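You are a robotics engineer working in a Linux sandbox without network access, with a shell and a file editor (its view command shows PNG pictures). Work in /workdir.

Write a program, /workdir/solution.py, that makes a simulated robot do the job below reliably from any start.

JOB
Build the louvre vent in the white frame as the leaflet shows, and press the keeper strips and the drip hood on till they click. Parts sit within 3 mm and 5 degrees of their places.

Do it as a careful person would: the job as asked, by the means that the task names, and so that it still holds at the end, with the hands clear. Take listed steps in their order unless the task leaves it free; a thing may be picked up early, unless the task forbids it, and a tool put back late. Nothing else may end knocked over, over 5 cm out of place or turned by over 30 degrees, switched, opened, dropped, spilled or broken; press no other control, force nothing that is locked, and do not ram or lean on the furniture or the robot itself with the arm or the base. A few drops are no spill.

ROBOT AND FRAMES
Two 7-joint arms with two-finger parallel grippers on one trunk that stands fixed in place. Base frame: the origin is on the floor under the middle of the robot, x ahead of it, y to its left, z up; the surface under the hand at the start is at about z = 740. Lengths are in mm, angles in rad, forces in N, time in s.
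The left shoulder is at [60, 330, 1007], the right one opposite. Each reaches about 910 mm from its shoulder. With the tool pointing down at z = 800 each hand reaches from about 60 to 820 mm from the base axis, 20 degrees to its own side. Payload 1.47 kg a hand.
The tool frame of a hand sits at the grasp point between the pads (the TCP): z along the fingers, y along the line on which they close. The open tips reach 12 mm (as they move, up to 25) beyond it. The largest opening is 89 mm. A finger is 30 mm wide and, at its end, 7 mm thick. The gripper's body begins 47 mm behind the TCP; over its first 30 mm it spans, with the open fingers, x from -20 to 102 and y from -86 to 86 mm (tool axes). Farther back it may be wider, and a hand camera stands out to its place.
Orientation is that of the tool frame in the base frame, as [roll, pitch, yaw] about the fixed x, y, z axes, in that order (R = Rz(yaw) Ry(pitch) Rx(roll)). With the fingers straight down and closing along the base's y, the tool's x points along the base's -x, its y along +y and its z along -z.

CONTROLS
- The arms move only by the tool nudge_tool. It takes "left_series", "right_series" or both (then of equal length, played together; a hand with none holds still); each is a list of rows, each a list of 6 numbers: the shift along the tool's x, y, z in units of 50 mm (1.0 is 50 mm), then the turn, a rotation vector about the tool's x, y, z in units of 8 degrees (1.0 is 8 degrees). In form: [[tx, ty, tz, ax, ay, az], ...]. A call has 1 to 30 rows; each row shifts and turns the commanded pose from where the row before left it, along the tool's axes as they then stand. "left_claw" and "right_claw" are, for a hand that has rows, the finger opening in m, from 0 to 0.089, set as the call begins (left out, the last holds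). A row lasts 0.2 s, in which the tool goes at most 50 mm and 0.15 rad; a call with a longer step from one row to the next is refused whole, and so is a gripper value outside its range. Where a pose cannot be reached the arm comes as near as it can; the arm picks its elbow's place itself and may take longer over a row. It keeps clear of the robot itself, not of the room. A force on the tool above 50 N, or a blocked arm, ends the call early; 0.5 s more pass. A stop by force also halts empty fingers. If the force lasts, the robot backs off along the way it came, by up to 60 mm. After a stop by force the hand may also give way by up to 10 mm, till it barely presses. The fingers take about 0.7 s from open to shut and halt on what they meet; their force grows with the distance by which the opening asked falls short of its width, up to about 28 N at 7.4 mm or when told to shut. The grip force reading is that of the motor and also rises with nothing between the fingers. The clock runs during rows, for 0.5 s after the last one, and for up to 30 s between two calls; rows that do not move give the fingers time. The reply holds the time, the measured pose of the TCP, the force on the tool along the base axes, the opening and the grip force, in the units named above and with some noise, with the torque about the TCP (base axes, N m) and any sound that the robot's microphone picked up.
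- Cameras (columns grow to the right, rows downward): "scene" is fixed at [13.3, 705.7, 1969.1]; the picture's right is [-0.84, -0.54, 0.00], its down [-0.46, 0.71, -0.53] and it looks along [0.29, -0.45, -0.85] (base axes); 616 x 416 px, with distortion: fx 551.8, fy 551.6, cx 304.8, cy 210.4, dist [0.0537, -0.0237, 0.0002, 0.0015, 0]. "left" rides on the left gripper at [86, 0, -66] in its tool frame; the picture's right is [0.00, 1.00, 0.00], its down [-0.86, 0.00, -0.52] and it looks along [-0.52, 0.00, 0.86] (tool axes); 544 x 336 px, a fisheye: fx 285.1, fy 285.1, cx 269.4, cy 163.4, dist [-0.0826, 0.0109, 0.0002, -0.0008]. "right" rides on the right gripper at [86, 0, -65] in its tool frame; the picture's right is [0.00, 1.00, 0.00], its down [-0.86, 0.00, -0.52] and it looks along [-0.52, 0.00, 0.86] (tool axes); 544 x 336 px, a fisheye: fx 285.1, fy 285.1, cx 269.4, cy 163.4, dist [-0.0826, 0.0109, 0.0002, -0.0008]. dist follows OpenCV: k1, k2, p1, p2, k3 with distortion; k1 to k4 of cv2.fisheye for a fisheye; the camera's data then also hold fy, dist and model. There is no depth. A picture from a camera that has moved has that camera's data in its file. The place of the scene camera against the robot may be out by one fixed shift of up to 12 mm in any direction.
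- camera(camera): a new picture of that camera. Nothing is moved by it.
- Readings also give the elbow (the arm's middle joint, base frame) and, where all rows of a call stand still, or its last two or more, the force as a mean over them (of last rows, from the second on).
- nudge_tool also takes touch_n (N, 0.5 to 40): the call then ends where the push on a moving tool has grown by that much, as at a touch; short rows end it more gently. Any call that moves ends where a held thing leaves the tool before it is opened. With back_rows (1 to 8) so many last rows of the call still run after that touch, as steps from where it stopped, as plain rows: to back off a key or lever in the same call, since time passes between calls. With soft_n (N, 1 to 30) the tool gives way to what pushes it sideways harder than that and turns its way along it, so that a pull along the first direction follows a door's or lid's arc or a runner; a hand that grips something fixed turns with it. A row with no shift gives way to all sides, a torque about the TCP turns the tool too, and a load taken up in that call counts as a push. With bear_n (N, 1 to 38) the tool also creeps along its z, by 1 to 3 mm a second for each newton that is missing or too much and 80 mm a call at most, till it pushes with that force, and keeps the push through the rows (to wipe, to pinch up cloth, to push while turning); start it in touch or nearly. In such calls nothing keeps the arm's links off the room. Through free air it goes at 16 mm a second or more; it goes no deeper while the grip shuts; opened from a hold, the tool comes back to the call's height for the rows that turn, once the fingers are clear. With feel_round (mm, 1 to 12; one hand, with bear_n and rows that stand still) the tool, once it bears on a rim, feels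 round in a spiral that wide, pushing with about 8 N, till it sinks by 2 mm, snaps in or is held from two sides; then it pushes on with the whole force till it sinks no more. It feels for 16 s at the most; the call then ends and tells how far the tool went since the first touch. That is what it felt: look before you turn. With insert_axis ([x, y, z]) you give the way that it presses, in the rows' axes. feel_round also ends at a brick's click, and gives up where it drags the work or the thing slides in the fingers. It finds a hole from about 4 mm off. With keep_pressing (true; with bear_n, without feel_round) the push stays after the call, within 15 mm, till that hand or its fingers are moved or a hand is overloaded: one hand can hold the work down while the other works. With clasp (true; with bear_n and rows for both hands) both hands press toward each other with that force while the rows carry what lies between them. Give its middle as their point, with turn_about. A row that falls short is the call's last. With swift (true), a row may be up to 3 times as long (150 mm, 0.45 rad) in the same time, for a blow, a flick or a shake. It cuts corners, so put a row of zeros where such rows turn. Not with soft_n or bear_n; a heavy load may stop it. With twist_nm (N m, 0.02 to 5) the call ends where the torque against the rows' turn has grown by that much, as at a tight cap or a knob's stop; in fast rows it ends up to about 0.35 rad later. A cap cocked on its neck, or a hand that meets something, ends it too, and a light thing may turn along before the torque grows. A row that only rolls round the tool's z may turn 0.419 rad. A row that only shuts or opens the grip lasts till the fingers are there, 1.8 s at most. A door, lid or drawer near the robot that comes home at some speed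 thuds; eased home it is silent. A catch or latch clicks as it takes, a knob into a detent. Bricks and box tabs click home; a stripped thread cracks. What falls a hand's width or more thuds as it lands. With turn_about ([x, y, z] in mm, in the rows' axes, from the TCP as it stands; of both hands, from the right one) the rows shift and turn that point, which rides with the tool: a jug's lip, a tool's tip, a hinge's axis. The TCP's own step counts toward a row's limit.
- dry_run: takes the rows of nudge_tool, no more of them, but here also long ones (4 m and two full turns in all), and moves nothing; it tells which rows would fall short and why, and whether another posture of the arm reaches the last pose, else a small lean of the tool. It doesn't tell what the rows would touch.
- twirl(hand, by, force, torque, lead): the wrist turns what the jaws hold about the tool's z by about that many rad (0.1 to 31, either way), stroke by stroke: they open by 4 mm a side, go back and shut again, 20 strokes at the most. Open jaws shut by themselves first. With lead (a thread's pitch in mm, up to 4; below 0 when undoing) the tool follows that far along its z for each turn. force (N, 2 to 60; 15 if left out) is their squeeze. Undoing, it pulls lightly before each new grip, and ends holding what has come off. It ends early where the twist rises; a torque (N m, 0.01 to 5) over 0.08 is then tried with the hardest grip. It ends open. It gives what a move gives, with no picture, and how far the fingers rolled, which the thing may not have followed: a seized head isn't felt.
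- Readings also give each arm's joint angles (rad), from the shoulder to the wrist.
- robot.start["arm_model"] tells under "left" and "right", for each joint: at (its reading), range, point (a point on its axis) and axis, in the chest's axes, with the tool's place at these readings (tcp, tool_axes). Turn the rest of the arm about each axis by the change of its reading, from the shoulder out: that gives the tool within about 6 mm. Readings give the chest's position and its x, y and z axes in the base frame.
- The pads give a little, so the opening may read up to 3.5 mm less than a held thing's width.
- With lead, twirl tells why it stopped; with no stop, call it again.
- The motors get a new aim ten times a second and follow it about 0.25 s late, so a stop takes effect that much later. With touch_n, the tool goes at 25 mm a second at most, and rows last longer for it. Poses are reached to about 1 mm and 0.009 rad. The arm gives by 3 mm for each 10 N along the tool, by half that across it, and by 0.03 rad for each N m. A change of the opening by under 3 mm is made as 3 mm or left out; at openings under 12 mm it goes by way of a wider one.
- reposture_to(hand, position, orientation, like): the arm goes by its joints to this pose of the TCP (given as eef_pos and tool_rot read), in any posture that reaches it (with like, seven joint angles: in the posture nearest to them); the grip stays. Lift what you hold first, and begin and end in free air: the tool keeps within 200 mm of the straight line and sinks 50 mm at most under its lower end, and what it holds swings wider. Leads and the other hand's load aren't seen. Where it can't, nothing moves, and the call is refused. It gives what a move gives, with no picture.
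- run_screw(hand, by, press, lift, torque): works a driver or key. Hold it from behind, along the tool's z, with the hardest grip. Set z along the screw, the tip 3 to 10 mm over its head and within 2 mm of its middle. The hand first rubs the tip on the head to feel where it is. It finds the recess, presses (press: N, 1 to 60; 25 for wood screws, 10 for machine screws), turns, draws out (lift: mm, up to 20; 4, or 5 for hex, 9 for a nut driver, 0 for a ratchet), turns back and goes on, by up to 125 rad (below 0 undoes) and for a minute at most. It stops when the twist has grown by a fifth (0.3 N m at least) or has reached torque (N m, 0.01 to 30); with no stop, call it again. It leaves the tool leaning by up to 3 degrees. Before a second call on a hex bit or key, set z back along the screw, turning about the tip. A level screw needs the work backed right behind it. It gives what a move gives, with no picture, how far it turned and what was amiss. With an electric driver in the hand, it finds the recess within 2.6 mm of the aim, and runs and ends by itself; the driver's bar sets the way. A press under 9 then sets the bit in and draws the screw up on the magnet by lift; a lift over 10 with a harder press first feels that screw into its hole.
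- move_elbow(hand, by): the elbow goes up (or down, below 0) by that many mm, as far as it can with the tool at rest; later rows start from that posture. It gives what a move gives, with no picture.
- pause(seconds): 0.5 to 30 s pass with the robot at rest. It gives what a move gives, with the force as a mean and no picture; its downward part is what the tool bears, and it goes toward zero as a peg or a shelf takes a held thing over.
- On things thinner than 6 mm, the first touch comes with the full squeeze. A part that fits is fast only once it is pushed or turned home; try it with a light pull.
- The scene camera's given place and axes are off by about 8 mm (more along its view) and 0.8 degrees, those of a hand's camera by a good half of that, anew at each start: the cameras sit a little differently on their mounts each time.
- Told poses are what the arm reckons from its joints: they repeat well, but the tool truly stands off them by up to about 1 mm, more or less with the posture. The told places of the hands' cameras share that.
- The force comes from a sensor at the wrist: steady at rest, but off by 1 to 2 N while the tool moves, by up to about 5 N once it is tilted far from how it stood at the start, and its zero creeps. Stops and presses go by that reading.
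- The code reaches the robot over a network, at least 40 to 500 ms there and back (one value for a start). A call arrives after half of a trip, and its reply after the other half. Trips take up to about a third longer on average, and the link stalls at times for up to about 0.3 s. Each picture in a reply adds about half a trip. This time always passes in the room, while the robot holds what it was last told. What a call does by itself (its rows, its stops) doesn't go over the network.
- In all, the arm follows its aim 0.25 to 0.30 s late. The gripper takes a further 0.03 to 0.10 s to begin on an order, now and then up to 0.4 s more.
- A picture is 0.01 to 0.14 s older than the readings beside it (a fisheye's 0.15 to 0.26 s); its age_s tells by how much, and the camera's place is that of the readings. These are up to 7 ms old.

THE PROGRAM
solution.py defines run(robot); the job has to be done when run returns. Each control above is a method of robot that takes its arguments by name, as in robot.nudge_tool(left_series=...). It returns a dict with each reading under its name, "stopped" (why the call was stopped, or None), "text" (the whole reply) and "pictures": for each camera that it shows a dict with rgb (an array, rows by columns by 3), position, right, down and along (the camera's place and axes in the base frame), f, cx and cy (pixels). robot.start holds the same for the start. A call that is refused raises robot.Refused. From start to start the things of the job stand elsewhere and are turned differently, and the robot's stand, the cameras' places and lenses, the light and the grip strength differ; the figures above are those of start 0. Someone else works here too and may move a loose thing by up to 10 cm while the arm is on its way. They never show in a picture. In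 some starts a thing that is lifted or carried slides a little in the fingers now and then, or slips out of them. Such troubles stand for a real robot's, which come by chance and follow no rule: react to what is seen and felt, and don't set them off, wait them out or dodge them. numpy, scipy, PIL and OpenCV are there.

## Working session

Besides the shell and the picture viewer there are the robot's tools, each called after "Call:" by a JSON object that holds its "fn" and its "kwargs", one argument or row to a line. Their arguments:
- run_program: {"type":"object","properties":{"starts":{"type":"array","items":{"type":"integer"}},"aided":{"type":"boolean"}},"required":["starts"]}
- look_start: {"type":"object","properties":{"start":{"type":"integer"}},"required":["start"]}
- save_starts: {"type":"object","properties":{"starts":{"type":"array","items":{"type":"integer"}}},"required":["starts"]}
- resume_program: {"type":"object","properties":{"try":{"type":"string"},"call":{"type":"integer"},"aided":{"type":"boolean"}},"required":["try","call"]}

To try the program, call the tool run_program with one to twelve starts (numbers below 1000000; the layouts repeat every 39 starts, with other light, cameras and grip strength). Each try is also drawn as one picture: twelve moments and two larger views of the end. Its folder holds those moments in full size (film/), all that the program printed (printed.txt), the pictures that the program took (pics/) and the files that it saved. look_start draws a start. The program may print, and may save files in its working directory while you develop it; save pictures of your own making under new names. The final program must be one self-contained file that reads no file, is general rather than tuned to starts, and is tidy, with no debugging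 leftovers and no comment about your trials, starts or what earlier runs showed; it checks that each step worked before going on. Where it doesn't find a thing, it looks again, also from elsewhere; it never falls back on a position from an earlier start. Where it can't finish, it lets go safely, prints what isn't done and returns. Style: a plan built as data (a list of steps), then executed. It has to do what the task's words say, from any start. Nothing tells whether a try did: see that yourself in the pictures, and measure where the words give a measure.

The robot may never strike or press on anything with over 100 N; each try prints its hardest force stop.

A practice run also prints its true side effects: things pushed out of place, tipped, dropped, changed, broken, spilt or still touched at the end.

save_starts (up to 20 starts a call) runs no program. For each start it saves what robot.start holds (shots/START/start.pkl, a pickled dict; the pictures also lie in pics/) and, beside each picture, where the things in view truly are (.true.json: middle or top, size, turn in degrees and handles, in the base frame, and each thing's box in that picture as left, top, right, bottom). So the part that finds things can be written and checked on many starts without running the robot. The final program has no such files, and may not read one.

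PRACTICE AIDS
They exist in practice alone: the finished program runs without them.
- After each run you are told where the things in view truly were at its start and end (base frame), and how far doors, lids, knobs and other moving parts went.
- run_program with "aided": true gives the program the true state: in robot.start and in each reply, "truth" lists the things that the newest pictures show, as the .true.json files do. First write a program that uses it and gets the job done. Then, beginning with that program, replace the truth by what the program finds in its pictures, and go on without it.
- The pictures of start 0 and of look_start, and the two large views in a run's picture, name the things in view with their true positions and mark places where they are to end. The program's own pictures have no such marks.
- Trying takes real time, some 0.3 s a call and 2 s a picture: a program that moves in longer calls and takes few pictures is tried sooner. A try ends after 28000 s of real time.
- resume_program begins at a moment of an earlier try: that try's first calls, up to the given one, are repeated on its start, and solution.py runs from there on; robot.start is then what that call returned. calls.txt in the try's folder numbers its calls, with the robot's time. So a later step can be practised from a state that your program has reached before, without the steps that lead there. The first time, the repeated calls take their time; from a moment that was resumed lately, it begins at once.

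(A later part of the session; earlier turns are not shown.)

Call:
{"fn": "run_program", "kwargs": {
  "starts": [5,32,29,7,24,22,1,3,8,26],
  "aided": true
}}

```text
start 5: the program ran to its end; ended at 1489 s after 762 calls; force stops 0; side effects: none; picture: runs/053_start5/film.png
truly, at the start (base frame, mm): insect screen middle [573.0, -287.0, 748.0], turned -179.0 degrees; black slat comb middle [481.0, -76.0, 767.0], turned -90.0 degrees; black slat comb middle [481.0, -128.0, 767.0], turned -90.0 degrees; louvre slat middle [381.0, 355.0, 764.0], turned -90.0 degrees; louvre slat middle [411.0, 355.0, 764.0], turned -90.0 degrees; louvre slat middle [441.0, 355.0, 764.0], turned -90.0 degrees; louvre slat middle [471.0, 355.0, 764.0], turned -90.0 degrees; louvre slat middle [501.0, 355.0, 764.0], turned -90.0 degrees; louvre slat middle [531.0, 355.0, 764.0], turned -90.0 degrees; louvre slat middle [561.0, 355.0, 764.0], turned -90.0 degrees; white keeper strip middle [610.0, 384.0, 746.0], turned 5.0 degrees; white keeper strip middle [789.0, 375.0, 746.0], turned 179.0 degrees; drip hood middle [689.0, -172.0, 747.0], turned 95.0 degrees; leaflet middle [852.0, -24.0, 873.0], turned -88.0 degrees
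truly, at the end (base frame, mm): insect screen middle [517.0, 86.0, 761.0], turned 90.0 degrees; black slat comb middle [516.0, 173.0, 776.0], turned -90.0 degrees; black slat comb middle [516.0, -4.0, 776.0], turned -90.0 degrees; louvre slat middle [438.0, 86.0, 779.0], turned -90.0 degrees; louvre slat middle [546.0, 86.0, 779.0], turned -90.0 degrees; louvre slat middle [600.0, 86.0, 779.0], turned 90.0 degrees; louvre slat middle [573.0, 85.0, 779.0], turned 90.0 degrees; louvre slat middle [519.0, 86.0, 779.0], turned 90.0 degrees; louvre slat middle [492.0, 86.0, 779.0], turned -90.0 degrees; louvre slat middle [465.0, 85.0, 779.0], turned -90.0 degrees; white keeper strip middle [516.0, -4.0, 803.0], turned -90.0 degrees; white keeper strip middle [516.0, 173.0, 803.0], turned -90.0 degrees; drip hood middle [632.0, 85.0, 796.0], turned -90.0 degrees; label middle [529.0, 615.0, 815.0], turned -90.0 degrees; label feeder middle [567.0, 615.0, 777.0], turned -90.0 degrees; mailer right inner wall middle [471.0, 747.0, 741.0], turned to 0.0 degrees (shut 90.0, open 0.0)
truly, parts that move: mailer right inner wall turns from 90 (shut) to 0 (open) degrees: 0 at the start, 0 to 0 on the way, 0 at the end; mailer right front ear turns from 90 (shut) to 0 (open) degrees: -0 at the start, -0 to -0 on the way, -0 at the end
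The louvre vent is built.

start 32: the program ran to its end; ended at 1826 s after 897 calls; force stops 0; side effects: none; picture: runs/053_start32/film.png
truly, at the start (base frame, mm): insect screen middle [593.0, -279.0, 748.0], turned 147.0 degrees; black slat comb middle [631.0, -26.0, 767.0], turned -90.0 degrees; black slat comb middle [631.0, -78.0, 767.0], turned -90.0 degrees; louvre slat middle [531.0, 405.0, 764.0], turned -90.0 degrees; louvre slat middle [561.0, 405.0, 764.0], turned -90.0 degrees; louvre slat middle [591.0, 405.0, 764.0], turned -90.0 degrees; louvre slat middle [621.0, 405.0, 764.0], turned -90.0 degrees; louvre slat middle [651.0, 405.0, 764.0], turned -90.0 degrees; louvre slat middle [681.0, 405.0, 764.0], turned -90.0 degrees; louvre slat middle [711.0, 405.0, 764.0], turned -90.0 degrees; white keeper strip middle [766.0, 430.0, 746.0], turned -4.0 degrees; white keeper strip middle [917.0, 471.0, 746.0], turned -84.0 degrees; drip hood middle [818.0, -29.0, 747.0], turned 75.0 degrees
truly, at the end (base frame, mm): insect screen middle [666.0, 135.0, 761.0], turned 90.0 degrees; black slat comb middle [667.0, 46.0, 776.0], turned -90.0 degrees; black slat comb middle [667.0, 223.0, 776.0], turned -90.0 degrees; louvre slat middle [616.0, 135.0, 779.0], turned 90.0 degrees; louvre slat middle [643.0, 134.0, 779.0], turned 90.0 degrees; louvre slat middle [724.0, 134.0, 779.0], turned -90.0 degrees; louvre slat middle [670.0, 135.0, 779.0], turned -90.0 degrees; louvre slat middle [751.0, 134.0, 779.0], turned -90.0 degrees; louvre slat middle [697.0, 136.0, 779.0], turned -90.0 degrees; louvre slat middle [589.0, 135.0, 779.0], turned -90.0 degrees; white keeper strip middle [667.0, 223.0, 803.0], turned 90.0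 degrees; white keeper strip middle [667.0, 46.0, 803.0], turned -90.0 degrees; drip hood middle [782.0, 135.0, 796.0], turned -90.0 degrees
truly, parts that move: mailer right inner wall turns from 90 (shut) to 0 (open) degrees: 0 at the start, 0 to 0 on the way, 0 at the end
The louvre vent is built.

start 29: the program ran to its end; ended at 1714 s after 945 calls; force stops 0; side effects: none; picture: runs/053_start29/film.png
truly, at the start (base frame, mm): insect screen middle [724.0, -432.0, 748.0], turned -72.0 degrees; black slat comb middle [400.0, -44.0, 763.0], turned 168.0 degrees; black slat comb middle [460.0, -314.0, 763.0], turned 26.0 degrees; louvre slat middle [431.0, 205.0, 764.0], turned -90.0 degrees; louvre slat middle [461.0, 205.0, 764.0], turned -90.0 degrees; louvre slat middle [491.0, 205.0, 764.0], turned -90.0 degrees; louvre slat middle [521.0, 205.0, 764.0], turned -90.0 degrees; louvre slat middle [551.0, 205.0, 764.0], turned -90.0 degrees; louvre slat middle [581.0, 205.0, 764.0], turned -90.0 degrees; louvre slat middle [611.0, 205.0, 764.0], turned -90.0 degrees; white keeper strip middle [697.0, 227.0, 746.0], turned 18.0 degrees; white keeper strip middle [732.0, -10.0, 746.0], turned 178.0 degrees; drip hood middle [704.0, -227.0, 747.0], turned 60.0 degrees
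truly, at the end (base frame, mm): insect screen middle [567.0, -66.0, 761.0], turned -90.0 degrees; black slat comb middle [567.0, -154.0, 776.0], turned -90.0 degrees; black slat comb middle [567.0, 23.0, 776.0], turned -90.0 degrees; louvre slat middle [489.0, -65.0, 779.0], turned -90.0 degrees; louvre slat middle [624.0, -65.0, 779.0], turned -90.0 degrees; louvre slat middle [651.0, -66.0, 779.0], turned 90.0 degrees; louvre slat middle [570.0, -66.0, 779.0], turned 90.0 degrees; louvre slat middle [597.0, -65.0, 779.0], turned 90.0 degrees; louvre slat middle [543.0, -65.0, 779.0], turned 90.0 degrees; louvre slat middle [516.0, -65.0, 779.0], turned 90.0 degrees; white keeper strip middle [567.0, 23.0, 803.0], turned -90.0 degrees; white keeper strip middle [567.0, -154.0, 803.0], turned -90.0 degrees; drip hood middle [682.0, -65.0, 796.0], turned -90.0 degrees; mailer right front ear middle [437.0, 670.0, 741.0], turned to -0.0 degrees (shut 90.0, open 0.0); label middle [579.0, 465.0, 815.0], turned -90.0 degrees; mailer right inner wall middle [521.0, 597.0, 741.0], turned to 0.0 degrees (shut 90.0, open 0.0)
truly, parts that move: mailer right front ear turns from 90 (shut) to 0 (open) degrees: -0 at the start, -0 to -0 on the way, -0 at the end; mailer right inner wall turns from 90 (shut) to 0 (open) degrees: 0 at the start, 0 to 0 on the way, 0 at the end
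The louvre vent is built.

start 7: the program ran to its end; ended at 1500 s after 857 calls; force stops 0; side effects: none; picture: runs/053_start7/film.png
truly, at the start (base frame, mm): insect screen middle [677.0, -447.0, 748.0], turned 13.0 degrees; black slat comb middle [581.0, -176.0, 767.0], turned -90.0 degrees; black slat comb middle [581.0, -228.0, 767.0], turned -90.0 degrees; louvre slat middle [481.0, 255.0, 764.0], turned -90.0 degrees; louvre slat middle [511.0, 255.0, 764.0], turned -90.0 degrees; louvre slat middle [541.0, 255.0, 764.0], turned -90.0 degrees; louvre slat middle [571.0, 255.0, 764.0], turned -90.0 degrees; louvre slat middle [601.0, 255.0, 764.0], turned -90.0 degrees; louvre slat middle [631.0, 255.0, 764.0], turned -90.0 degrees; louvre slat middle [661.0, 255.0, 764.0], turned -90.0 degrees; white keeper strip middle [716.0, 249.0, 746.0], turned -5.0 degrees; white keeper strip middle [869.0, 326.0, 746.0], turned 118.0 degrees; drip hood middle [867.0, -238.0, 747.0], turned 179.0 degrees
truly, at the end (base frame, mm): insect screen middle [616.0, -15.0, 761.0], turned 90.0 degrees; black slat comb middle [617.0, 73.0, 776.0], turned -90.0 degrees; black slat comb middle [617.0, -104.0, 776.0], turned -90.0 degrees; louvre slat middle [620.0, -16.0, 779.0], turned 90.0 degrees; louvre slat middle [593.0, -15.0, 779.0], turned 90.0 degrees; louvre slat middle [647.0, -14.0, 779.0], turned -90.0 degrees; louvre slat middle [674.0, -16.0, 779.0], turned 90.0 degrees; louvre slat middle [701.0, -16.0, 779.0], turned 90.0 degrees; louvre slat middle [566.0, -15.0, 779.0], turned 90.0 degrees; louvre slat middle [539.0, -16.0, 779.0], turned -90.0 degrees; white keeper strip middle [617.0, 73.0, 803.0], turned 90.0 degrees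; white keeper strip middle [617.0, -104.0, 803.0], turned 90.0 degrees; drip hood middle [732.0, -15.0, 796.0], turned -90.0 degrees; mailer right front ear middle [487.0, 720.0, 741.0], turned to -0.0 degrees (shut 90.0, open 0.0); label middle [629.0, 515.0, 815.0], turned -90.0 degrees; mailer right inner wall middle [571.0, 647.0, 741.0], turned to 0.0 degrees (shut 90.0, open 0.0)
truly, parts that move: mailer right front ear turns from 90 (shut) to 0 (open) degrees: -0 at the start, -0 to -0 on the way, -0 at the end; mailer right inner wall turns from 90 (shut) to 0 (open) degrees: 0 at the start, 0 to 0 on the way, 0 at the end; mailer right wall top turns from 90 (shut) to 0 (open) degrees: 0 at the start, 0 to 0 on the way, 0 at the end
The louvre vent is built.

start 24: the program ran to its end; ended at 1574 s after 754 calls; force stops 0; side effects: none; picture: runs/053_start24/film.png
truly, at the start (base frame, mm): insect screen middle [417.0, -359.0, 748.0], turned -58.0 degrees; black slat comb middle [426.0, -102.0, 763.0], turned -88.0 degrees; black slat comb middle [431.0, -178.0, 767.0], turned -90.0 degrees; louvre slat middle [331.0, 305.0, 764.0], turned -90.0 degrees; louvre slat middle [361.0, 305.0, 764.0], turned -90.0 degrees; louvre slat middle [391.0, 305.0, 764.0], turned -90.0 degrees; louvre slat middle [421.0, 305.0, 764.0], turned -90.0 degrees; louvre slat middle [451.0, 305.0, 764.0], turned -90.0 degrees; louvre slat middle [481.0, 305.0, 764.0], turned -90.0 degrees; louvre slat middle [511.0, 305.0, 764.0], turned -90.0 degrees; white keeper strip middle [635.0, 392.0, 746.0], turned 56.0 degrees; white keeper strip middle [644.0, 182.0, 746.0], turned -6.0 degrees; drip hood middle [700.0, -240.0, 747.0], turned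 7.0 degrees; label middle [479.0, 565.0, 815.0], turned -90.0 degrees
truly, at the end (base frame, mm): insect screen middle [466.0, 36.0, 761.0], turned 90.0 degrees; black slat comb middle [467.0, 123.0, 776.0], turned -90.0 degrees; black slat comb middle [466.0, -54.0, 776.0], turned -90.0 degrees; louvre slat middle [415.0, 36.0, 779.0], turned -90.0 degrees; louvre slat middle [550.0, 34.0, 779.0], turned 90.0 degrees; louvre slat middle [496.0, 34.0, 779.0], turned 90.0 degrees; louvre slat middle [523.0, 35.0, 779.0], turned 90.0 degrees; louvre slat middle [469.0, 35.0, 779.0], turned -90.0 degrees; louvre slat middle [442.0, 35.0, 779.0], turned -90.0 degrees; louvre slat middle [388.0, 35.0, 779.0], turned -90.0 degrees; white keeper strip middle [466.0, -54.0, 803.0], turned 90.0 degrees; white keeper strip middle [467.0, 123.0, 803.0], turned -90.0 degrees; drip hood middle [582.0, 35.0, 796.0], turned -90.0 degrees; label middle [479.0, 565.0, 815.0], turned -90.0 degrees; label feeder middle [517.0, 565.0, 777.0], turned -90.0 degrees; mailer right inner wall middle [421.0, 697.0, 741.0], turned to 0.0 degrees (shut 90.0, open 0.0)
truly, parts that move: mailer right inner wall turns from 90 (shut) to 0 (open) degrees: 0 at the start, 0 to 0 on the way, 0 at the end; mailer right front ear turns from 90 (shut) to 0 (open) degrees: -0 at the start, -0 to -0 on the way, -0 at the end
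The louvre vent is built.

start 22: the program ran to its end; ended at 1486 s after 887 calls; force stops 0; side effects: none; picture: runs/053_start22/film.png
truly, at the start (base frame, mm): insect screen middle [531.0, -286.0, 748.0], turned -119.0 degrees; black slat comb middle [531.0, -26.0, 767.0], turned -90.0 degrees; black slat comb middle [531.0, -78.0, 767.0], turned -90.0 degrees; louvre slat middle [431.0, 405.0, 764.0], turned -90.0 degrees; louvre slat middle [461.0, 405.0, 764.0], turned -90.0 degrees; louvre slat middle [491.0, 405.0, 764.0], turned -90.0 degrees; louvre slat middle [521.0, 405.0, 764.0], turned -90.0 degrees; louvre slat middle [551.0, 405.0, 764.0], turned -90.0 degrees; louvre slat middle [581.0, 405.0, 764.0], turned -90.0 degrees; louvre slat middle [611.0, 405.0, 764.0], turned -90.0 degrees; white keeper strip middle [386.0, 514.0, 746.0], turned -2.0 degrees; white keeper strip middle [722.0, 334.0, 746.0], turned -166.0 degrees; drip hood middle [756.0, 42.0, 747.0], turned 79.0 degrees
truly, at the end (base frame, mm): insect screen middle [567.0, 135.0, 761.0], turned -90.0 degrees; black slat comb middle [567.0, 224.0, 776.0], turned -90.0 degrees; black slat comb middle [566.0, 46.0, 776.0], turned -90.0 degrees; louvre slat middle [515.0, 135.0, 779.0], turned -90.0 degrees; louvre slat middle [650.0, 135.0, 779.0], turned -90.0 degrees; louvre slat middle [623.0, 135.0, 779.0], turned -90.0 degrees; louvre slat middle [569.0, 134.0, 779.0], turned -90.0 degrees; louvre slat middle [542.0, 134.0, 779.0], turned 90.0 degrees; louvre slat middle [596.0, 134.0, 779.0], turned 90.0 degrees; louvre slat middle [488.0, 135.0, 779.0], turned -90.0 degrees; white keeper strip middle [566.0, 46.0, 803.0], turned 90.0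 degrees; white keeper strip middle [567.0, 224.0, 803.0], turned 90.0 degrees; drip hood middle [682.0, 135.0, 796.0], turned -90.0 degrees; label middle [579.0, 665.0, 815.0], turned -90.0 degrees
truly, parts that move: mailer right inner wall turns from 90 (shut) to 0 (open) degrees: 0 at the start, 0 to 0 on the way, 0 at the end
The louvre vent is built.

start 1: the program ran to its end; ended at 1788 s after 974 calls; force stops 0; side effects: none; picture: runs/053_start1/film.png
truly, at the start (base frame, mm): insect screen middle [520.0, -265.0, 748.0], turned 67.0 degrees; black slat comb middle [531.0, -26.0, 767.0], turned -90.0 degrees; black slat comb middle [531.0, -78.0, 767.0], turned -90.0 degrees; louvre slat middle [431.0, 405.0, 764.0], turned -90.0 degrees; louvre slat middle [461.0, 405.0, 764.0], turned -90.0 degrees; louvre slat middle [491.0, 405.0, 764.0], turned -90.0 degrees; louvre slat middle [521.0, 405.0, 764.0], turned -90.0 degrees; louvre slat middle [551.0, 405.0, 764.0], turned -90.0 degrees; louvre slat middle [581.0, 405.0, 764.0], turned -90.0 degrees; louvre slat middle [611.0, 405.0, 764.0], turned -90.0 degrees; white keeper strip middle [660.0, 409.0, 746.0], turned 6.0 degrees; white keeper strip middle [767.0, 430.0, 746.0], turned -23.0 degrees; drip hood middle [746.0, -222.0, 747.0], turned 14.0 degrees; label middle [579.0, 665.0, 815.0], turned -90.0 degrees
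truly, at the end (base frame, mm): insect screen middle [567.0, 135.0, 761.0], turned -90.0 degrees; black slat comb middle [567.0, 224.0, 776.0], turned -90.0 degrees; black slat comb middle [567.0, 46.0, 776.0], turned -90.0 degrees; louvre slat middle [516.0, 136.0, 779.0], turned -90.0 degrees; louvre slat middle [597.0, 135.0, 779.0], turned -90.0 degrees; louvre slat middle [651.0, 136.0, 779.0], turned -90.0 degrees; louvre slat middle [570.0, 135.0, 779.0], turned 90.0 degrees; louvre slat middle [543.0, 136.0, 779.0], turned 90.0 degrees; louvre slat middle [624.0, 135.0, 779.0], turned -90.0 degrees; louvre slat middle [489.0, 135.0, 779.0], turned 90.0 degrees; white keeper strip middle [567.0, 46.0, 803.0], turned -90.0 degrees; white keeper strip middle [567.0, 224.0, 803.0], turned 90.0 degrees; drip hood middle [682.0, 135.0, 796.0], turned -90.0 degrees; label middle [579.0, 665.0, 815.0], turned -90.0 degrees
truly, parts that move: mailer right inner wall turns from 90 (shut) to 0 (open) degrees: 0 at the start, 0 to 0 on the way, 0 at the end
The louvre vent is built.

start 3: the program ran to its end; ended at 1747 s after 802 calls; force stops 0; side effects: none; picture: runs/053_start3/film.png
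truly, at the start (base frame, mm): insect screen middle [468.0, -431.0, 748.0], turned -168.0 degrees; black slat comb middle [481.0, -176.0, 767.0], turned -90.0 degrees; black slat comb middle [689.0, -276.0, 763.0], turned -100.0 degrees; louvre slat middle [381.0, 255.0, 764.0], turned -90.0 degrees; louvre slat middle [411.0, 255.0, 764.0], turned -90.0 degrees; louvre slat middle [441.0, 255.0, 764.0], turned -90.0 degrees; louvre slat middle [471.0, 255.0, 764.0], turned -90.0 degrees; louvre slat middle [501.0, 255.0, 764.0], turned -90.0 degrees; louvre slat middle [531.0, 255.0, 764.0], turned -90.0 degrees; louvre slat middle [561.0, 255.0, 764.0], turned -90.0 degrees; white keeper strip middle [634.0, 250.0, 746.0], turned 3.0 degrees; white keeper strip middle [768.0, 356.0, 746.0], turned 155.0 degrees; drip hood middle [801.0, -333.0, 747.0], turned 2.0 degrees; label middle [529.0, 515.0, 815.0], turned -90.0 degrees
truly, at the end (base frame, mm): insect screen middle [517.0, -15.0, 761.0], turned 90.0 degrees; black slat comb middle [516.0, -104.0, 776.0], turned -90.0 degrees; black slat comb middle [516.0, 74.0, 776.0], turned -90.0 degrees; louvre slat middle [466.0, -14.0, 779.0], turned 90.0 degrees; louvre slat middle [547.0, -16.0, 779.0], turned -90.0 degrees; louvre slat middle [601.0, -16.0, 779.0], turned -90.0 degrees; louvre slat middle [574.0, -15.0, 779.0], turned -90.0 degrees; louvre slat middle [520.0, -16.0, 779.0], turned 90.0 degrees; louvre slat middle [493.0, -16.0, 779.0], turned -90.0 degrees; louvre slat middle [439.0, -15.0, 779.0], turned 90.0 degrees; white keeper strip middle [516.0, 74.0, 803.0], turned 90.0 degrees; white keeper strip middle [516.0, -104.0, 803.0], turned 90.0 degrees; drip hood middle [632.0, -15.0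, 796.0], turned -90.0 degrees; label middle [529.0, 515.0, 815.0], turned -90.0 degrees; mailer right front ear middle [386.0, 720.0, 741.0], turned to -0.0 degrees (shut 90.0, open 0.0); mailer right inner wall middle [471.0, 647.0, 741.0], turned to 0.0 degrees (shut 90.0, open 0.0)
truly, parts that move: mailer right front ear turns from 90 (shut) to 0 (open) degrees: -0 at the start, -0 to -0 on the way, -0 at the end; mailer right inner wall turns from 90 (shut) to 0 (open) degrees: 0 at the start, 0 to 0 on the way, 0 at the end
The louvre vent is built.

start 8: the program ran to its end; ended at 2065 s after 1087 calls; force stops 0; side effects: none; picture: runs/053_start8/film.png
truly, at the start (base frame, mm): insect screen middle [518.0, -367.0, 748.0], turned 85.0 degrees; black slat comb middle [481.0, -176.0, 767.0], turned -90.0 degrees; black slat comb middle [481.0, -228.0, 767.0], turned -90.0 degrees; louvre slat middle [381.0, 255.0, 764.0], turned -90.0 degrees; louvre slat middle [411.0, 255.0, 764.0], turned -90.0 degrees; louvre slat middle [441.0, 255.0, 764.0], turned -90.0 degrees; louvre slat middle [471.0, 255.0, 764.0], turned -90.0 degrees; louvre slat middle [501.0, 255.0, 764.0], turned -90.0 degrees; louvre slat middle [531.0, 255.0, 764.0], turned -90.0 degrees; louvre slat middle [561.0, 255.0, 764.0], turned -90.0 degrees; white keeper strip middle [619.0, 256.0, 746.0], turned 3.0 degrees; white keeper strip middle [690.0, 304.0, 746.0], turned -7.0 degrees; drip hood middle [781.0, -325.0, 747.0], turned -2.0 degrees; label middle [529.0, 515.0, 815.0], turned -90.0 degrees; label feeder middle [567.0, 515.0, 777.0], turned -90.0 degrees
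truly, at the end (base frame, mm): insect screen middle [516.0, -15.0, 761.0], turned 90.0 degrees; black slat comb middle [516.0, 73.0, 776.0], turned -90.0 degrees; black slat comb middle [517.0, -104.0, 776.0], turned -90.0 degrees; louvre slat middle [519.0, -15.0, 779.0], turned 90.0 degrees; louvre slat middle [573.0, -16.0, 779.0], turned -90.0 degrees; louvre slat middle [600.0, -15.0, 779.0], turned 90.0 degrees; louvre slat middle [492.0, -14.0, 779.0], turned 90.0 degrees; louvre slat middle [546.0, -14.0, 779.0], turned 90.0 degrees; louvre slat middle [465.0, -14.0, 779.0], turned -90.0 degrees; louvre slat middle [438.0, -16.0, 779.0], turned 90.0 degrees; white keeper strip middle [517.0, -104.0, 803.0], turned -90.0 degrees; white keeper strip middle [516.0, 73.0, 803.0], turned -90.0 degrees; drip hood middle [632.0, -15.0, 796.0], turned -90.0 degrees; label middle [529.0, 515.0, 815.0], turned -90.0 degrees; mailer right front ear middle [387.0, 720.0, 741.0], turned to -0.0 degrees (shut 90.0, open 0.0); mailer right inner wall middle [471.0, 647.0, 741.0], turned to 0.0 degrees (shut 90.0, open 0.0)
truly, parts that move: mailer right front ear turns from 90 (shut) to 0 (open) degrees: -0 at the start, -0 to -0 on the way, -0 at the end; mailer right inner wall turns from 90 (shut) to 0 (open) degrees: 0 at the start, 0 to 0 on the way, 0 at the end; mailer right wall top turns from 90 (shut) to 0 (open) degrees: 0 at the start, 0 to 0 on the way, 0 at the end
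The louvre vent is built.

start 26: the program ran to its end; ended at 1662 s after 900 calls; force stops 0; side effects: none; picture: runs/053_start26/film.png
truly, at the start (base frame, mm): insect screen middle [450.0, -464.0, 748.0], turned 118.0 degrees; black slat comb middle [641.0, -220.0, 763.0], turned 0.0 degrees; black slat comb middle [431.0, -278.0, 767.0], turned -90.0 degrees; louvre slat middle [331.0, 205.0, 764.0], turned -90.0 degrees; louvre slat middle [361.0, 205.0, 764.0], turned -90.0 degrees; louvre slat middle [391.0, 205.0, 764.0], turned -90.0 degrees; louvre slat middle [421.0, 205.0, 764.0], turned -90.0 degrees; louvre slat middle [451.0, 205.0, 764.0], turned -90.0 degrees; louvre slat middle [481.0, 205.0, 764.0], turned -90.0 degrees; louvre slat middle [511.0, 205.0, 764.0], turned -90.0 degrees; white keeper strip middle [562.0, 199.0, 746.0], turned -8.0 degrees; white keeper strip middle [650.0, 93.0, 746.0], turned 175.0 degrees; drip hood middle [724.0, -384.0, 747.0], turned -14.0 degrees
truly, at the end (base frame, mm): insect screen middle [466.0, -66.0, 761.0], turned -90.0 degrees; black slat comb middle [467.0, 23.0, 776.0], turned -90.0 degrees; black slat comb middle [467.0, -154.0, 776.0], turned -90.0 degrees; louvre slat middle [416.0, -65.0, 779.0], turned 90.0 degrees; louvre slat middle [551.0, -65.0, 779.0], turned 90.0 degrees; louvre slat middle [497.0, -65.0, 779.0], turned 90.0 degrees; louvre slat middle [524.0, -65.0, 779.0], turned -90.0 degrees; louvre slat middle [470.0, -66.0, 779.0], turned 90.0 degrees; louvre slat middle [443.0, -65.0, 779.0], turned 90.0 degrees; louvre slat middle [389.0, -65.0, 779.0], turned 90.0 degrees; white keeper strip middle [467.0, -154.0, 803.0], turned 90.0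 degrees; white keeper strip middle [467.0, 23.0, 803.0], turned 90.0 degrees; drip hood middle [582.0, -65.0, 796.0], turned -90.0 degrees; label middle [479.0, 465.0, 815.0], turned -90.0 degrees; mailer right front ear middle [337.0, 670.0, 741.0], turned to -0.0 degrees (shut 90.0, open 0.0); mailer right inner wall middle [421.0, 597.0, 741.0], turned to 0.0 degrees (shut 90.0, open 0.0)
truly, parts that move: mailer right front ear turns from 90 (shut) to 0 (open) degrees: -0 at the start, -0 to -0 on the way, -0 at the end; mailer right inner wall turns from 90 (shut) to 0 (open) degrees: 0 at the start, 0 to 0 on the way, 0 at the end
The louvre vent is built.
```

```bash
cd /workdir; cp -r src src_ok9; for d in runs/053_start*; do echo "== $d  drops $(grep -c DROP $d/log.txt)"; grep -E "TROUBLE|STOP|thud|find_again False|None$" $d/log.txt | grep -v "dropped\|lead_in" | sed -E 's/ +/ /g' | cut -c1-130 | head -16; done
```

```text
== runs/053_start1  drops 6
755 TROUBLE in build_in the keeper strip does not go in
755 TROUBLE in swing_to the right hand finds no free way
== runs/053_start22  drops 5
527 heard: thud F [-0.3 0.8 -0.1]
667 TROUBLE in build_in the keeper strip does not go in
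667 TROUBLE in swing_to the right hand finds no free way
== runs/053_start24  drops 5
696 STOP stopped in row 2 (left hand): the held thing left the tool; the commanded pose is now the measured one
== runs/053_start26  drops 5
719 TROUBLE in build_in the keeper strip does not go in
719 TROUBLE in swing_to the right hand finds no free way
== runs/053_start29  drops 5
150 TROUBLE in close_on the right hand does not get hold of the comb
482 TROUBLE in sight_load the slat is not as expected in the fingers
511 TROUBLE in close_on the left hand does not get hold of the slat
536 TROUBLE in close_on the left hand does not get hold of the slat
588 heard: thud F [-1.4 -0.1 -2.3]
588 STOP stopped (left hand): the held thing left the tool; the commanded pose is now the measured one
588 TROUBLE in swing_to the left hand was stopped: stopped (left hand): the held thing left the tool; the commanded pose is now th
== runs/053_start3  drops 5
== runs/053_start32  drops 6
 98 heard: thud F [-0.1 -0.1 0.1]
== runs/053_start5  drops 5
== runs/053_start7  drops 6
 98 heard: thud F [ 0. -0.4 -0.1]
250 STOP stopped in row 4 (left hand): the held thing left the tool; the commanded pose is now the measured one
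250 TROUBLE in pick_up the left hand was stopped: stopped in row 4 (left hand): the held thing left the tool; the commanded pose i
== runs/053_start8  drops 5
215 TROUBLE in build_in the comb does not go in
387 TROUBLE in close_on the left hand does not get hold of the slat
732 TROUBLE in close_on the left hand does not get hold of the slat
783 STOP stopped in row 4 (left hand): the held thing left the tool; the commanded pose is now the measured one
783 TROUBLE in pick_up the left hand was stopped: stopped in row 4 (left hand): the held thing left the tool; the commanded pose i
1009 TROUBLE in hand_over the part has slipped in the fingers
```

```bash
cd /workdir; f(){ grep -v "other posture" runs/$1/log.txt | awk -v a=$2 -v b=$3 '$1>=a && $1<=b' | sed -E 's/ +/ /g' | cut -c1-190; echo; }; f 053_start1 600 830; f 053_start22 540 600 | head -24; f 053_start26 590 650 | head -24
```

```text
605 picked gap 18.9 grip 27.9
607 DROP keeper strip (767.0 428.8 812.8|66.9) f 0.00 roll -20
607 TROUBLE in attempt dropped
608 == press a keeper strip onto the left comb t 1149.1
625 search keeper strip 5 0.3s 0.84(793.3 418.3 739.8|68.1)
625 hunt 7s [476, 476, 475, 474, 418, 397]
625 find_again True keeper strip [793.5 418.7 746. ] tilt 180 pitch -0 astray True merit 2.00 true [794.0, 418.0, 746.0] tilt 0
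625 plan (793.5 418.7 752.2|68.1) left grasp(-90 -0 -16|lean 0 -0|yaw 0) w19 HANDOVER grasp(3 0 32|lean 30 -0|yaw 180) 5.0s
633 picked gap 18.9 grip 27.9
635 route 3 detour 2 [-0.13 0.39 0.29 1.96 1.14 1.55 -1.21]
643 sight_load [ 2.96 0.1 0.41 -1.49 -0.01 -0. ] sup [0.25 0.69] true [532.0, -16.0, 1009.0] tilt 78 keeper strip [ 534.2 -17.8 1010.4] tilt 101 pitch 25
647 both hold: F [ 0.7 -0.8 0. ] [0.1 1.9 1.3] M [ 0.02 -0.06 0.15] [0.11 0. 0.01] gaps 19.2 18.9
649 handed over gap 19.2 load [-0.25 0. -0.13 0. -0.04 0. ]
652 route 3 detour 2 [ 1. 0.87 -0.12 1.15 -0.44 0.85 1.19]
658 at [-0.32 -0.77 5.23] F [-0.5 -0.1 1. ] M [-40. -70. 0.]
667 bear [ 0 0 -22] 9 [[-2, -2, 18], [0, -1, 18], [0, -2, 19], [1, 0, 1]]
667 lead_in -> -70.02023151759553 [-0.19 0.53 5.04] F [ 0.6 -0.4 0.8]
675 at [-0.35 -0.76 5.03] F [0.1 0. 0.6] M [-20. 10. 10.]
684 bear [ 0 0 -22] 9 [[-1, -2, 18], [0, -1, 18], [0, -2, 20], [1, 0, 1]]
684 lead_in -> 9.98987848011903 [-0.42 0.49 4.92] F [ 0.7 -0.4 0.7]
692 at [ 0.04 -0.85 5.01] F [0. 0. 0.5] M [-20. -40. 0.]
701 bear [ 0 0 -22] 9 [[0, -1, 18], [-1, -2, 19], [-2, -2, 20], [1, -1, 1]]
701 lead_in -> -40.01011511867741 [-0.06 0. 4.81] F [ 0.6 -0.7 1.1]
709 at [-0.12 -0.14 4.92] F [0. 0. 0.7] M [ 0. -20. 0.]
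718 bear [ 0 0 -22] 9 [[-2, -2, 18], [0, -1, 18], [-1, -1, 20], [0, 0, 2]]
718 lead_in -> -19.999997439518577 [-0.62 0.55 4.62] F [-0.3 -0.3 1.9]
726 at [-0.42 -0.31 4.72] F [-0.2 -0.1 0.9] M [ 0. -50. 0.]
735 bear [ 0 0 -22] 9 [[-1, -3, 18], [0, -1, 19], [-1, -2, 20], [0, -1, 2]]
735 lead_in -> -49.999993598796436 [-0.08 -0.52 4.52] F [-0.1 -0.7 1.8]
743 at [-0.42 -0.64 4.52] F [ 0.4 -0.3 0.7] M [ 30. 70. -20.]
753 bear [ 0 0 -22] 10 [[0, -1, 18], [0, -2, 19], [-1, -3, 20], [0, -1, 1]]
753 lead_in -> 70.0151713977754 [ 0.08 -0.44 4.22] F [-0.2 -0.7 1.2]
755 TROUBLE in build_in the keeper strip does not go in
755 TROUBLE in swing_to the right hand finds no free way
758 == press a keeper strip onto the left comb t 1378.8
776 search keeper strip 5 0.1s 
776 hunt 4s [223, 196, 147, 76, 69, 64]
776 find_again True keeper strip [572.8 223. 805.8] tilt 180 pitch 0 astray True merit 2.00 true [573.0, 223.0, 806.0] tilt 180
776 plan (572.8 223.0 811.9|179.5) left grasp(0 -0 -11|lean -0 -0|yaw 180) w19 HANDOVER grasp(52 0 31|lean 15 -0|yaw 180) 6.3s
784 picked gap 18.9 grip 28.6
794 sight_load [-0.03 0.55 -1.11 1.84 -0.28 0.21] sup [0.41 0.85] true [479.0, 13.0, 975.0] tilt 100 keeper strip [478.6 13.8 975.1] tilt 102 pitch 38
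798 both hold: F [ 0. -0.2 1. ] [1.4 1.2 0.5] M [-0.19 0.08 0.07] [ 0.39 -0.07 -0.09] gaps 19.2 18.9
800 handed over gap 19.2 load [ 0.01 0. 0.09 0. -0.03 0. ]
803 route 3 detour 2 [ 0.89 0.85 0.09 1.1 -0.32 1.05 1.09]
808 at [0.61 0.06 1.5 ] F [ 2.3 -0.4 1.7] M [-30. 20. 30.]
817 bear [ 0 0 -22] 9 [[-2, -2, 19], [-1, -1, 19], [0, 0, 20], [-3, -1, 3]]
817 lead_in -> None [ 0.37 -0.44 1.51] F [-3.2 -0.9 3.1]
827 heard: snap F [-5.2 -6.3 18.6]
828 bear [ 0. 0. -32.] 4 [[-2, -4, 8], [-2, -4, 14], [-5, -6, 19], [0, -1, 1]]
829 stroke 32 N short 0.6 [ 0. 0. 12.4]

545 search keeper strip 5 0.2s 0.19(689.1 324.4 740.0|111.0)
545 hunt 5s [464, 463, 423, 423, 362, 357]
545 find_again True keeper strip [686.3 325.4 749.5] tilt 90 pitch 0 astray True merit 2.00 true [687.0, 325.0, 749.0] tilt 90
545 plan (692.0 327.6 749.5|-69.0) left grasp(0 20 6|lean 0 90|yaw -0) w12 HANDOVER grasp(-52 0 31|lean -15 0|yaw -0) 4.3s
553 picked gap 11.7 grip 27.7
562 sight_load [ 0. -0.03 0.36 -1.49 -0.32 -0.05] sup [0.33 0.84] true [499.0, 12.0, 963.0] tilt 102 keeper strip [498.7 12.2 962.8] tilt 78 pitch -51
566 both hold: F [ 0.5 -0.7 0. ] [-0.4 2.8 0.4] M [ 0.04 0.08 -0.04] [-0.26 -0.2 0.23] gaps 19.1 11.7
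568 handed over gap 19.1 load [-0.12 0. -0.21 -0. -0.17 -0. ]
577 at [0.24 0.56 3.98] F [-0.1 -0.1 0.5] M [ -10. -110. -10.]
586 bear [ 0 0 -22] 9 [[-2, -3, 17], [0, -2, 17], [-1, -3, 18], [0, -1, 0]]
586 lead_in -> -109.9961291583406 [0.03 0.66 4.04] F [ 0.1 -0.6 0. ]
594 at [-0.6 0.62 3.78] F [-0.1 -0.1 0.7] M [ -0. -80. -20.]

592 picked gap 18.8 grip 28.0
594 DROP keeper strip (556.7 186.6 832.7|82.5) f 0.05 roll 40
594 TROUBLE in attempt dropped
595 == press a keeper strip onto the right comb t 1127.7
612 search keeper strip 5 0.3s 0.74(591.9 181.3 739.8|79.9)
612 hunt 7s [824, 823, 822, 822, 686, 678]
612 find_again True keeper strip [592. 181.3 746. ] tilt 180 pitch 0 astray True merit 2.00 true [592.0, 181.0, 746.0] tilt 180
612 plan (592.0 181.3 752.2|-100.1) left grasp(0 0 -16|lean 0 0|yaw 0) w19 HANDOVER grasp(50 -0 28|lean 0 -0|yaw -0) 6.3s
621 picked gap 18.8 grip 27.9
631 sight_load [ 0.05 -0.22 2.43 0.84 -0. -0.31] sup [0.35 0.83] true [379.0, 3.0, 1007.0] tilt 84 keeper strip [ 378.6 3. 1006.6] tilt 85 pitch -43
635 both hold: F [ 0.5 -0.1 -1.1] [ 0.3 0.2 -0.8] M [0.03 0.03 0.15] [-0.08 -0.02 -0.09] gaps 19.2 18.8
637 handed over gap 19.2 load [-0.04 0. 0.49 0. 0.18 -0. ]
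645 at [ 0.4 -0.19 3.49] F [0.2 0. 0.9] M [-20. 200. 20.]
```

```bash
cd /workdir; f(){ grep -v "other posture" runs/$1/log.txt | awk -v a=$2 -v b=$3 '$1>=a && $1<=b' | sed -E 's/ +/ /g' | cut -c1-190; echo; }; f 053_start8 115 250; f 053_start24 660 720
```

```text
117 confirm comb True [-0.38 0.82 0. -0. ] sup [0.84 0.84 0.84 0.37 0.4 0.41 0.4 ] 0.83 320
125 picked gap 11.9 grip 27.9
128 measure load [ 3.5 -0.32 -9.81 -0.49 -3.42 -0.09] sup [0.74 0.83 0.8 ] gap 11.9
133 at [ 0.36 0.76 42.19] F [-0.1 -0. 0.2] M [ 0. -10. 10.]
139 at [-0.53 0.66 25.11] F [ 0.4 -0.3 3.8] M [-50. 380. 50.]
139 lead_in -> 379.9338999352503 [-0.53 0.66 25.11] F [ 0.4 -0.1 2.9]
143 measure load [ 2.26 -0.29 -6.21 -0.45 -1.2 -0.06] sup [0.34 0.34 0.37] gap 11.9
148 at [ 0.18 -0.08 42.34] F [-0.1 -0. -0.3] M [-10. -10. 0.]
155 at [ 0.25 0.03 23.35] F [0.5 0.2 3.5] M [-80. 360. 30.]
155 lead_in -> 359.89445445933603 [ 0.25 0.03 23.35] F [0.4 0.3 2.8]
159 measure load [ 2.06 -0.37 -11.31 -0.35 -0.53 0.13] sup [0.82 0.76 0.49] gap 11.9
164 at [-0.2 -0.16 42.35] F [0. 0. 0.] M [-10. -0. 0.]
166 at [-0.01 -0.15 22.36] F [0. 0. 0.] M [-20. -0. -10.]
169 at [-0.12 0.25 19.26] F [ 0.1 0.1 -0.4] M [-20. 10. 0.]
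169 lead_in -> 9.973682828684213 [-0.12 0.25 19.26] F [ 0. 0.3 -1.1]
173 measure load [ 1.56 -0.35 -11.6 -0.42 0.07 0.01] sup [0.79 0.42 0.31] gap 11.9
178 at [ 0.12 -0.04 42.29] F [0.3 0. 0.3] M [-10. 40. -20.]
180 at [ 0.21 0.34 23.09] F [0.4 1.7 0.1] M [ 80. -30. 150.]
185 at [ 0.25 0.08 15.29] F [0.4 0.3 2.5] M [-40. 240. 10.]
185 lead_in -> 239.94717531928038 [ 0.25 0.08 15.29] F [0.2 0.4 1.5]
189 measure load [ 0.48 -0.38 -12.08 -0.31 3.63 0.16] sup [0.81 0.81 0.53] gap 11.9
194 at [ 0.65 0.27 42.25] F [-0.1 0.1 0. ] M [-10. -30. 10.]
197 at [ 0.34 -0.15 27.05] F [ 1.7 -2. 1.5] M [-140. 200. 10.]
197 lead_in -> 199.81566732828293 [ 0.34 -0.15 27.05] F [ 1.3 -1.9 0.8]
201 measure load [ 0.67 -0.37 -21.23 -0.47 0.39 -0.09] sup [0.84 0.83 0.38] gap 11.9
206 at [ 0.67 -0.17 41.96] F [-0. 0.3 -0.1] M [-50. 10. 0.]
209 at [ 1.58 0.67 22.07] F [-0.2 3. 0.4] M [130. -20. 240.]
213 at [-0.42 1.12 13.87] F [-3.9 0.99 0.9 ] M [10. 60. 50.]
213 lead_in -> 60.013102349404605 [-0.42 1.12 13.87] F [-4.1 0.9 0.1]
215 TROUBLE in build_in the comb does not go in
220 == stand a comb along the left wall t 394.2
237 confirm comb True [-0.27 0.66 0. -0. ] sup [0.77 0.77 0.77 0.38 0.37 0.43 0.4 ] 0.75 1606
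237 search comb 5 3.2s 0.60(475.3 -176.3 743.9|0.1) 0.29(394.6 -176.3 743.9|0.1)
237 hunt 10s [418, 418, 418, 418, 359, 359]
237 find_again True comb [ 475.3 -176.3 767.3] tilt 0 pitch 0 astray False merit 2.00 true [475.0, -176.0, 767.0] tilt 0
237 plan (475.3 -176.3 743.9|0.1) left grasp(0 0 54|lean 0 -0|yaw -0) w12 lean 0 1.1s
241 confirm comb True [-0.07 -0.06 0. -0. ] sup [0.73 0.5 0.73 0.42 0.35 0.34 0.33] 0.72 322
249 picked gap 11.9 grip 27.9

676 search drip hood 5 0.8s 0.88(391.0 -224.2 739.8|-18.5) 0.42(386.1 -238.6 739.8|161.6)
676 hunt 9s [413, 413, 413, 345, 345, 345]
676 find_again True drip hood [ 390.9 -224.3 747.1] tilt 0 pitch -0 astray False merit 2.00 true [391.0, -224.0, 747.0] tilt 0
676 plan (391.0 -224.2 739.8|-18.5) left grasp(0 0 24|lean 0 -0|yaw -0) w0 (294.2 -192.0 744.1|-18.5) > (382.4 -221.4 744.1|-18.5) 16.3s
683 stroke 0 N short -10.3 [-9. -0.1 4.35]
683 plan (479.2 -253.7 739.8|-18.5) left grasp(6 -0 29|lean -15 0|yaw -0) w25 (286.6 -284.9 739.8|-0.1) 7.9s
688 confirm drip hood True [-2.64 -2.18 0. -0. ] sup [0.99 0.53 0.99 0.54 0.6 0.5 0.38] 0.99 166
696 STOP stopped in row 2 (left hand): the held thing left the tool; the commanded pose is now the measured one
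697 slid to (321.9 -280.8 739.8|-3.6) gap 19.8
697 plan (321.9 -280.8 739.8|-3.6) left grasp(0 0 26|lean 0 -0|yaw -0) w25 (286.6 -284.9 739.8|-0.1) 7.0s
702 confirm drip hood True [ 5.01 3.91 0. -0.25] sup [1. 1. 0.6 0.52 0.6 0.38 0.48] 0.43 166
702 plan (327.1 -277.2 739.8|-3.9) left grasp(0 0 26|lean -0 -0|yaw 180) w25 (286.6 -284.9 739.8|-0.1) 7.1s
705 confirm drip hood True [-0.04 0.32 0. -0. ] sup [0.97 0.42 0.67 0.56 0.67 0.97 0.39] 0.97 166
713 slid to (292.2 -286.4 739.8|0.3) gap 19.5
713 plan (292.2 -286.4 739.8|0.3) left grasp(-54 0 10|lean 0 -0|yaw -0) w25 lean 0 1.4s
718 confirm drip hood True [-1.46 3.52 0. -0. ] sup [0.98 0.98 0.6 0.56 0.59 0.44 0.5 ] 0.96 166
```

```bash
cd /workdir; export OMP_NUM_THREADS=1 OPENBLAS_NUM_THREADS=1; cat tmp/dr.py; grep -H "find_again True keeper" runs/0{4,5}*/log.txt | sed -E 's/ +/ /g; s#runs/##; s#/log.txt: ?# #; s/find_again True keeper strip//' | cut -c1-150
```

```text
import os
exec(open('/workdir/tmp/common.py').read().replace('[abc]_',os.environ.get('PARTS','[a-f]_')))
NM={'screen':'insect screen','comb':'black slat comb','slat':'louvre slat','keeper strip':'white keeper strip','drip hood':'drip hood'}
def drops(s,run='046'):
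    S=rec(f'{run}_start{s}'); T=pickle.load(open(f'/workdir/runs/{run}_start{s}/truths.pkl','rb')); out=[]
    for k,t in enumerate(T):
        shots=[x for x in S if x.tag=='drop%d'%k]
        if shots: out.append((f'{s}.{k}',shots,[u for u in t or [] if u['name']==NM[shots[0].focus.kind.name]]))
    return out
def crop(sh,p,things=(),w=330,h=250,sc=1.0):
    im=draw(sh,things,sc); c=(np.array(sh.rgb.shape[1::-1])-sh.project(p))*sc
    x=int(np.clip(c[0]-w/2,0,im.shape[1]-w)); y=int(np.clip(c[1]-h/2,0,im.shape[0]-h)); return im[y:y+h,x:x+w].copy()
def sheet(ims,cols=5):
    ims=ims+[ims[0]*0]*(-len(ims)%cols); cv2.imwrite('/workdir/tmp/a.png',np.vstack([np.hstack(ims[i:i+cols]) for i in range(0,len(ims),cols)])[...,::-1])
def label(im,t): cv2.putText(im,t,(3,14),0,0.5,(255,255,0),1,cv2.LINE_AA); return im
def centre(t): return moved(t.pose,(t.kind.hull.low+t.kind.hull.high)/2)
def perr(t,tr):
    c=centre(t); u=min(tr,key=lambda u:norm(c-u['centre'])) if tr else None
    if u is None: return np.full(4,999.)
    d=(c-u['centre'])@t.pose[:3,:3]; tilt=math.degrees(math.acos(np.clip(t.pose[2,2],-1,1)))
    return np.r_[d,min(abs(tilt-u['tilt']),abs(180-tilt-u['tilt']) if t.kind is SLAT else 999)]
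def context(shots):
    sh=shots[0]; first=[t for t in FIRST(sh) if t.pose[2,3]>742]
    return sh.fixed+sh.loose,[Thing(RACKS[p.kind],p.pose@shift(z=740-p.pose[2,3])) for p in first]
048_start21 634  [655.6 315.2 746.2] tilt 0 pitch 0 astray False merit 2.00 true [655.0, 315.0, 746.0] tilt 0
048_start22 619  [378.8 512.3 746.4] tilt 0 pitch 0 astray False merit 2.00 true [378.0, 512.0, 746.0] tilt 0
048_start26 773  [536. 174.5 749.3] tilt 90 pitch -0 astray True merit 2.00 true [536.0, 175.0, 749.0] tilt 90
048_start3 583  [595. 228. 746.] tilt 180 pitch -0 astray True merit 2.00 true [595.0, 228.0, 746.0] tilt 180
049_start24 543  [612.6 358. 746. ] tilt 180 pitch 0 astray True merit 2.00 true [613.0, 358.0, 746.0] tilt 180
049_start29 642  [705.5 229.5 745.7] tilt 0 pitch 0 astray False merit 2.00 true [706.0, 230.0, 746.0] tilt 0
049_start30 626  [701.4 218.2 746.1] tilt 0 pitch 0 astray False merit 2.00 true [701.0, 218.0, 746.0] tilt 0
049_start6 657  [761.1 404.9 746.2] tilt 0 pitch -0 astray False merit 2.00 true [761.0, 405.0, 746.0] tilt 0
049_start7 619  [881.3 303.7 745.9] tilt 0 pitch 0 astray False merit 0.82 true [882.0, 305.0, 746.0] tilt 180
049_start9 709  [606.3 272.3 749.5] tilt 90 pitch 0 astray True merit 2.00 true [606.0, 272.0, 749.0] tilt 90
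050_start1 672  [768. 428.4 746. ] tilt 180 pitch 0 astray True merit 2.00 true [768.0, 428.0, 746.0] tilt 0
050_start1 700  [758.8 425.4 746. ] tilt 180 pitch -0 astray True merit 2.00 true [759.0, 425.0, 746.0] tilt 0
050_start1 849  [568.2 223.2 806.2] tilt 180 pitch -0 astray True merit 2.00 true [568.0, 223.0, 806.0] tilt 180
050_start18 675  [729.8 119.4 749.2] tilt 90 pitch 0 astray True merit 2.00 true [729.0, 120.0, 749.0] tilt 90
050_start2 608  [681.6 191.2 745.9] tilt 0 pitch 0 astray False merit 2.00 true [682.0, 191.0, 746.0] tilt 0
050_start2 671  [598.5 221.9 745.9] tilt 0 pitch -0 astray False merit 2.00 true [599.0, 222.0, 746.0] tilt 0
050_start2 704  [594.9 180.1 749.7] tilt 86 pitch -0 astray True merit 2.00 true [595.0, 180.0, 749.0] tilt 90
050_start4 565  [819. 298.3 745.7] tilt 0 pitch -0 astray False merit 2.00 true [819.0, 298.0, 746.0] tilt 0
050_start8 669  [654.9 308.5 746. ] tilt 180 pitch 0 astray True merit 2.00 true [655.0, 309.0, 746.0] tilt 180
050_start8 697  [622.2 312.5 746. ] tilt 0 pitch -0 astray False merit 2.00 true [622.0, 312.0, 746.0] tilt 0
052_start233 467  [799.1 307.6 746.1] tilt 0 pitch 0 astray False merit 2.00 
053_start1 625  [793.5 418.7 746. ] tilt 180 pitch -0 astray True merit 2.00 true [794.0, 418.0, 746.0] tilt 0
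053_start1 776  [572.8 223. 805.8] tilt 180 pitch 0 astray True merit 2.00 true [573.0, 223.0, 806.0] tilt 180
053_start22 545  [686.3 325.4 749.5] tilt 90 pitch 0 astray True merit 2.00 true [687.0, 325.0, 749.0] tilt 90
053_start22 688  [564.5 223.5 806.5] tilt 180 pitch -0 astray True merit 2.00 true [564.0, 223.0, 806.0] tilt 180
053_start24 567  [582.5 187.7 754.8] tilt 11 pitch -4 astray True merit 2.00 true [583.0, 188.0, 755.0] tilt 9
053_start26 612  [592. 181.3 746. ] tilt 180 pitch 0 astray True merit 2.00 true [592.0, 181.0, 746.0] tilt 180
053_start26 771  [ 468. -151. 805.3] tilt 17 pitch 1 astray True merit 2.00 true [468.0, -150.0, 805.0] tilt 16
053_start29 737  [737.2 240.8 746.2] tilt 180 pitch -0 astray True merit 2.00 true [737.0, 241.0, 746.0] tilt 180
053_start3 597  [597.6 218. 745.9] tilt 180 pitch -0 astray True merit 2.00 true [598.0, 218.0, 746.0] tilt 180
053_start32 694  [763.3 425.7 746.2] tilt 0 pitch -0 astray False merit 2.00 true [763.0, 426.0, 746.0] tilt 0
053_start5 597  [800.1 370.3 745.8] tilt 0 pitch -0 astray False merit 2.00 true [800.0, 371.0, 746.0] tilt 0
053_start7 605  [746.2 239.7 746.3] tilt 180 pitch -0 astray True merit 2.00 true [746.0, 240.0, 746.0] tilt 180
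053_start8 801  [683.6 304.8 746.1] tilt 0 pitch 0 astray False merit 2.00 true [684.0, 305.0, 746.0] tilt 0
053_start8 864  [590. 251.4 746.1] tilt 180 pitch 0 astray True merit 2.00 true [590.0, 252.0, 746.0] tilt 180
```

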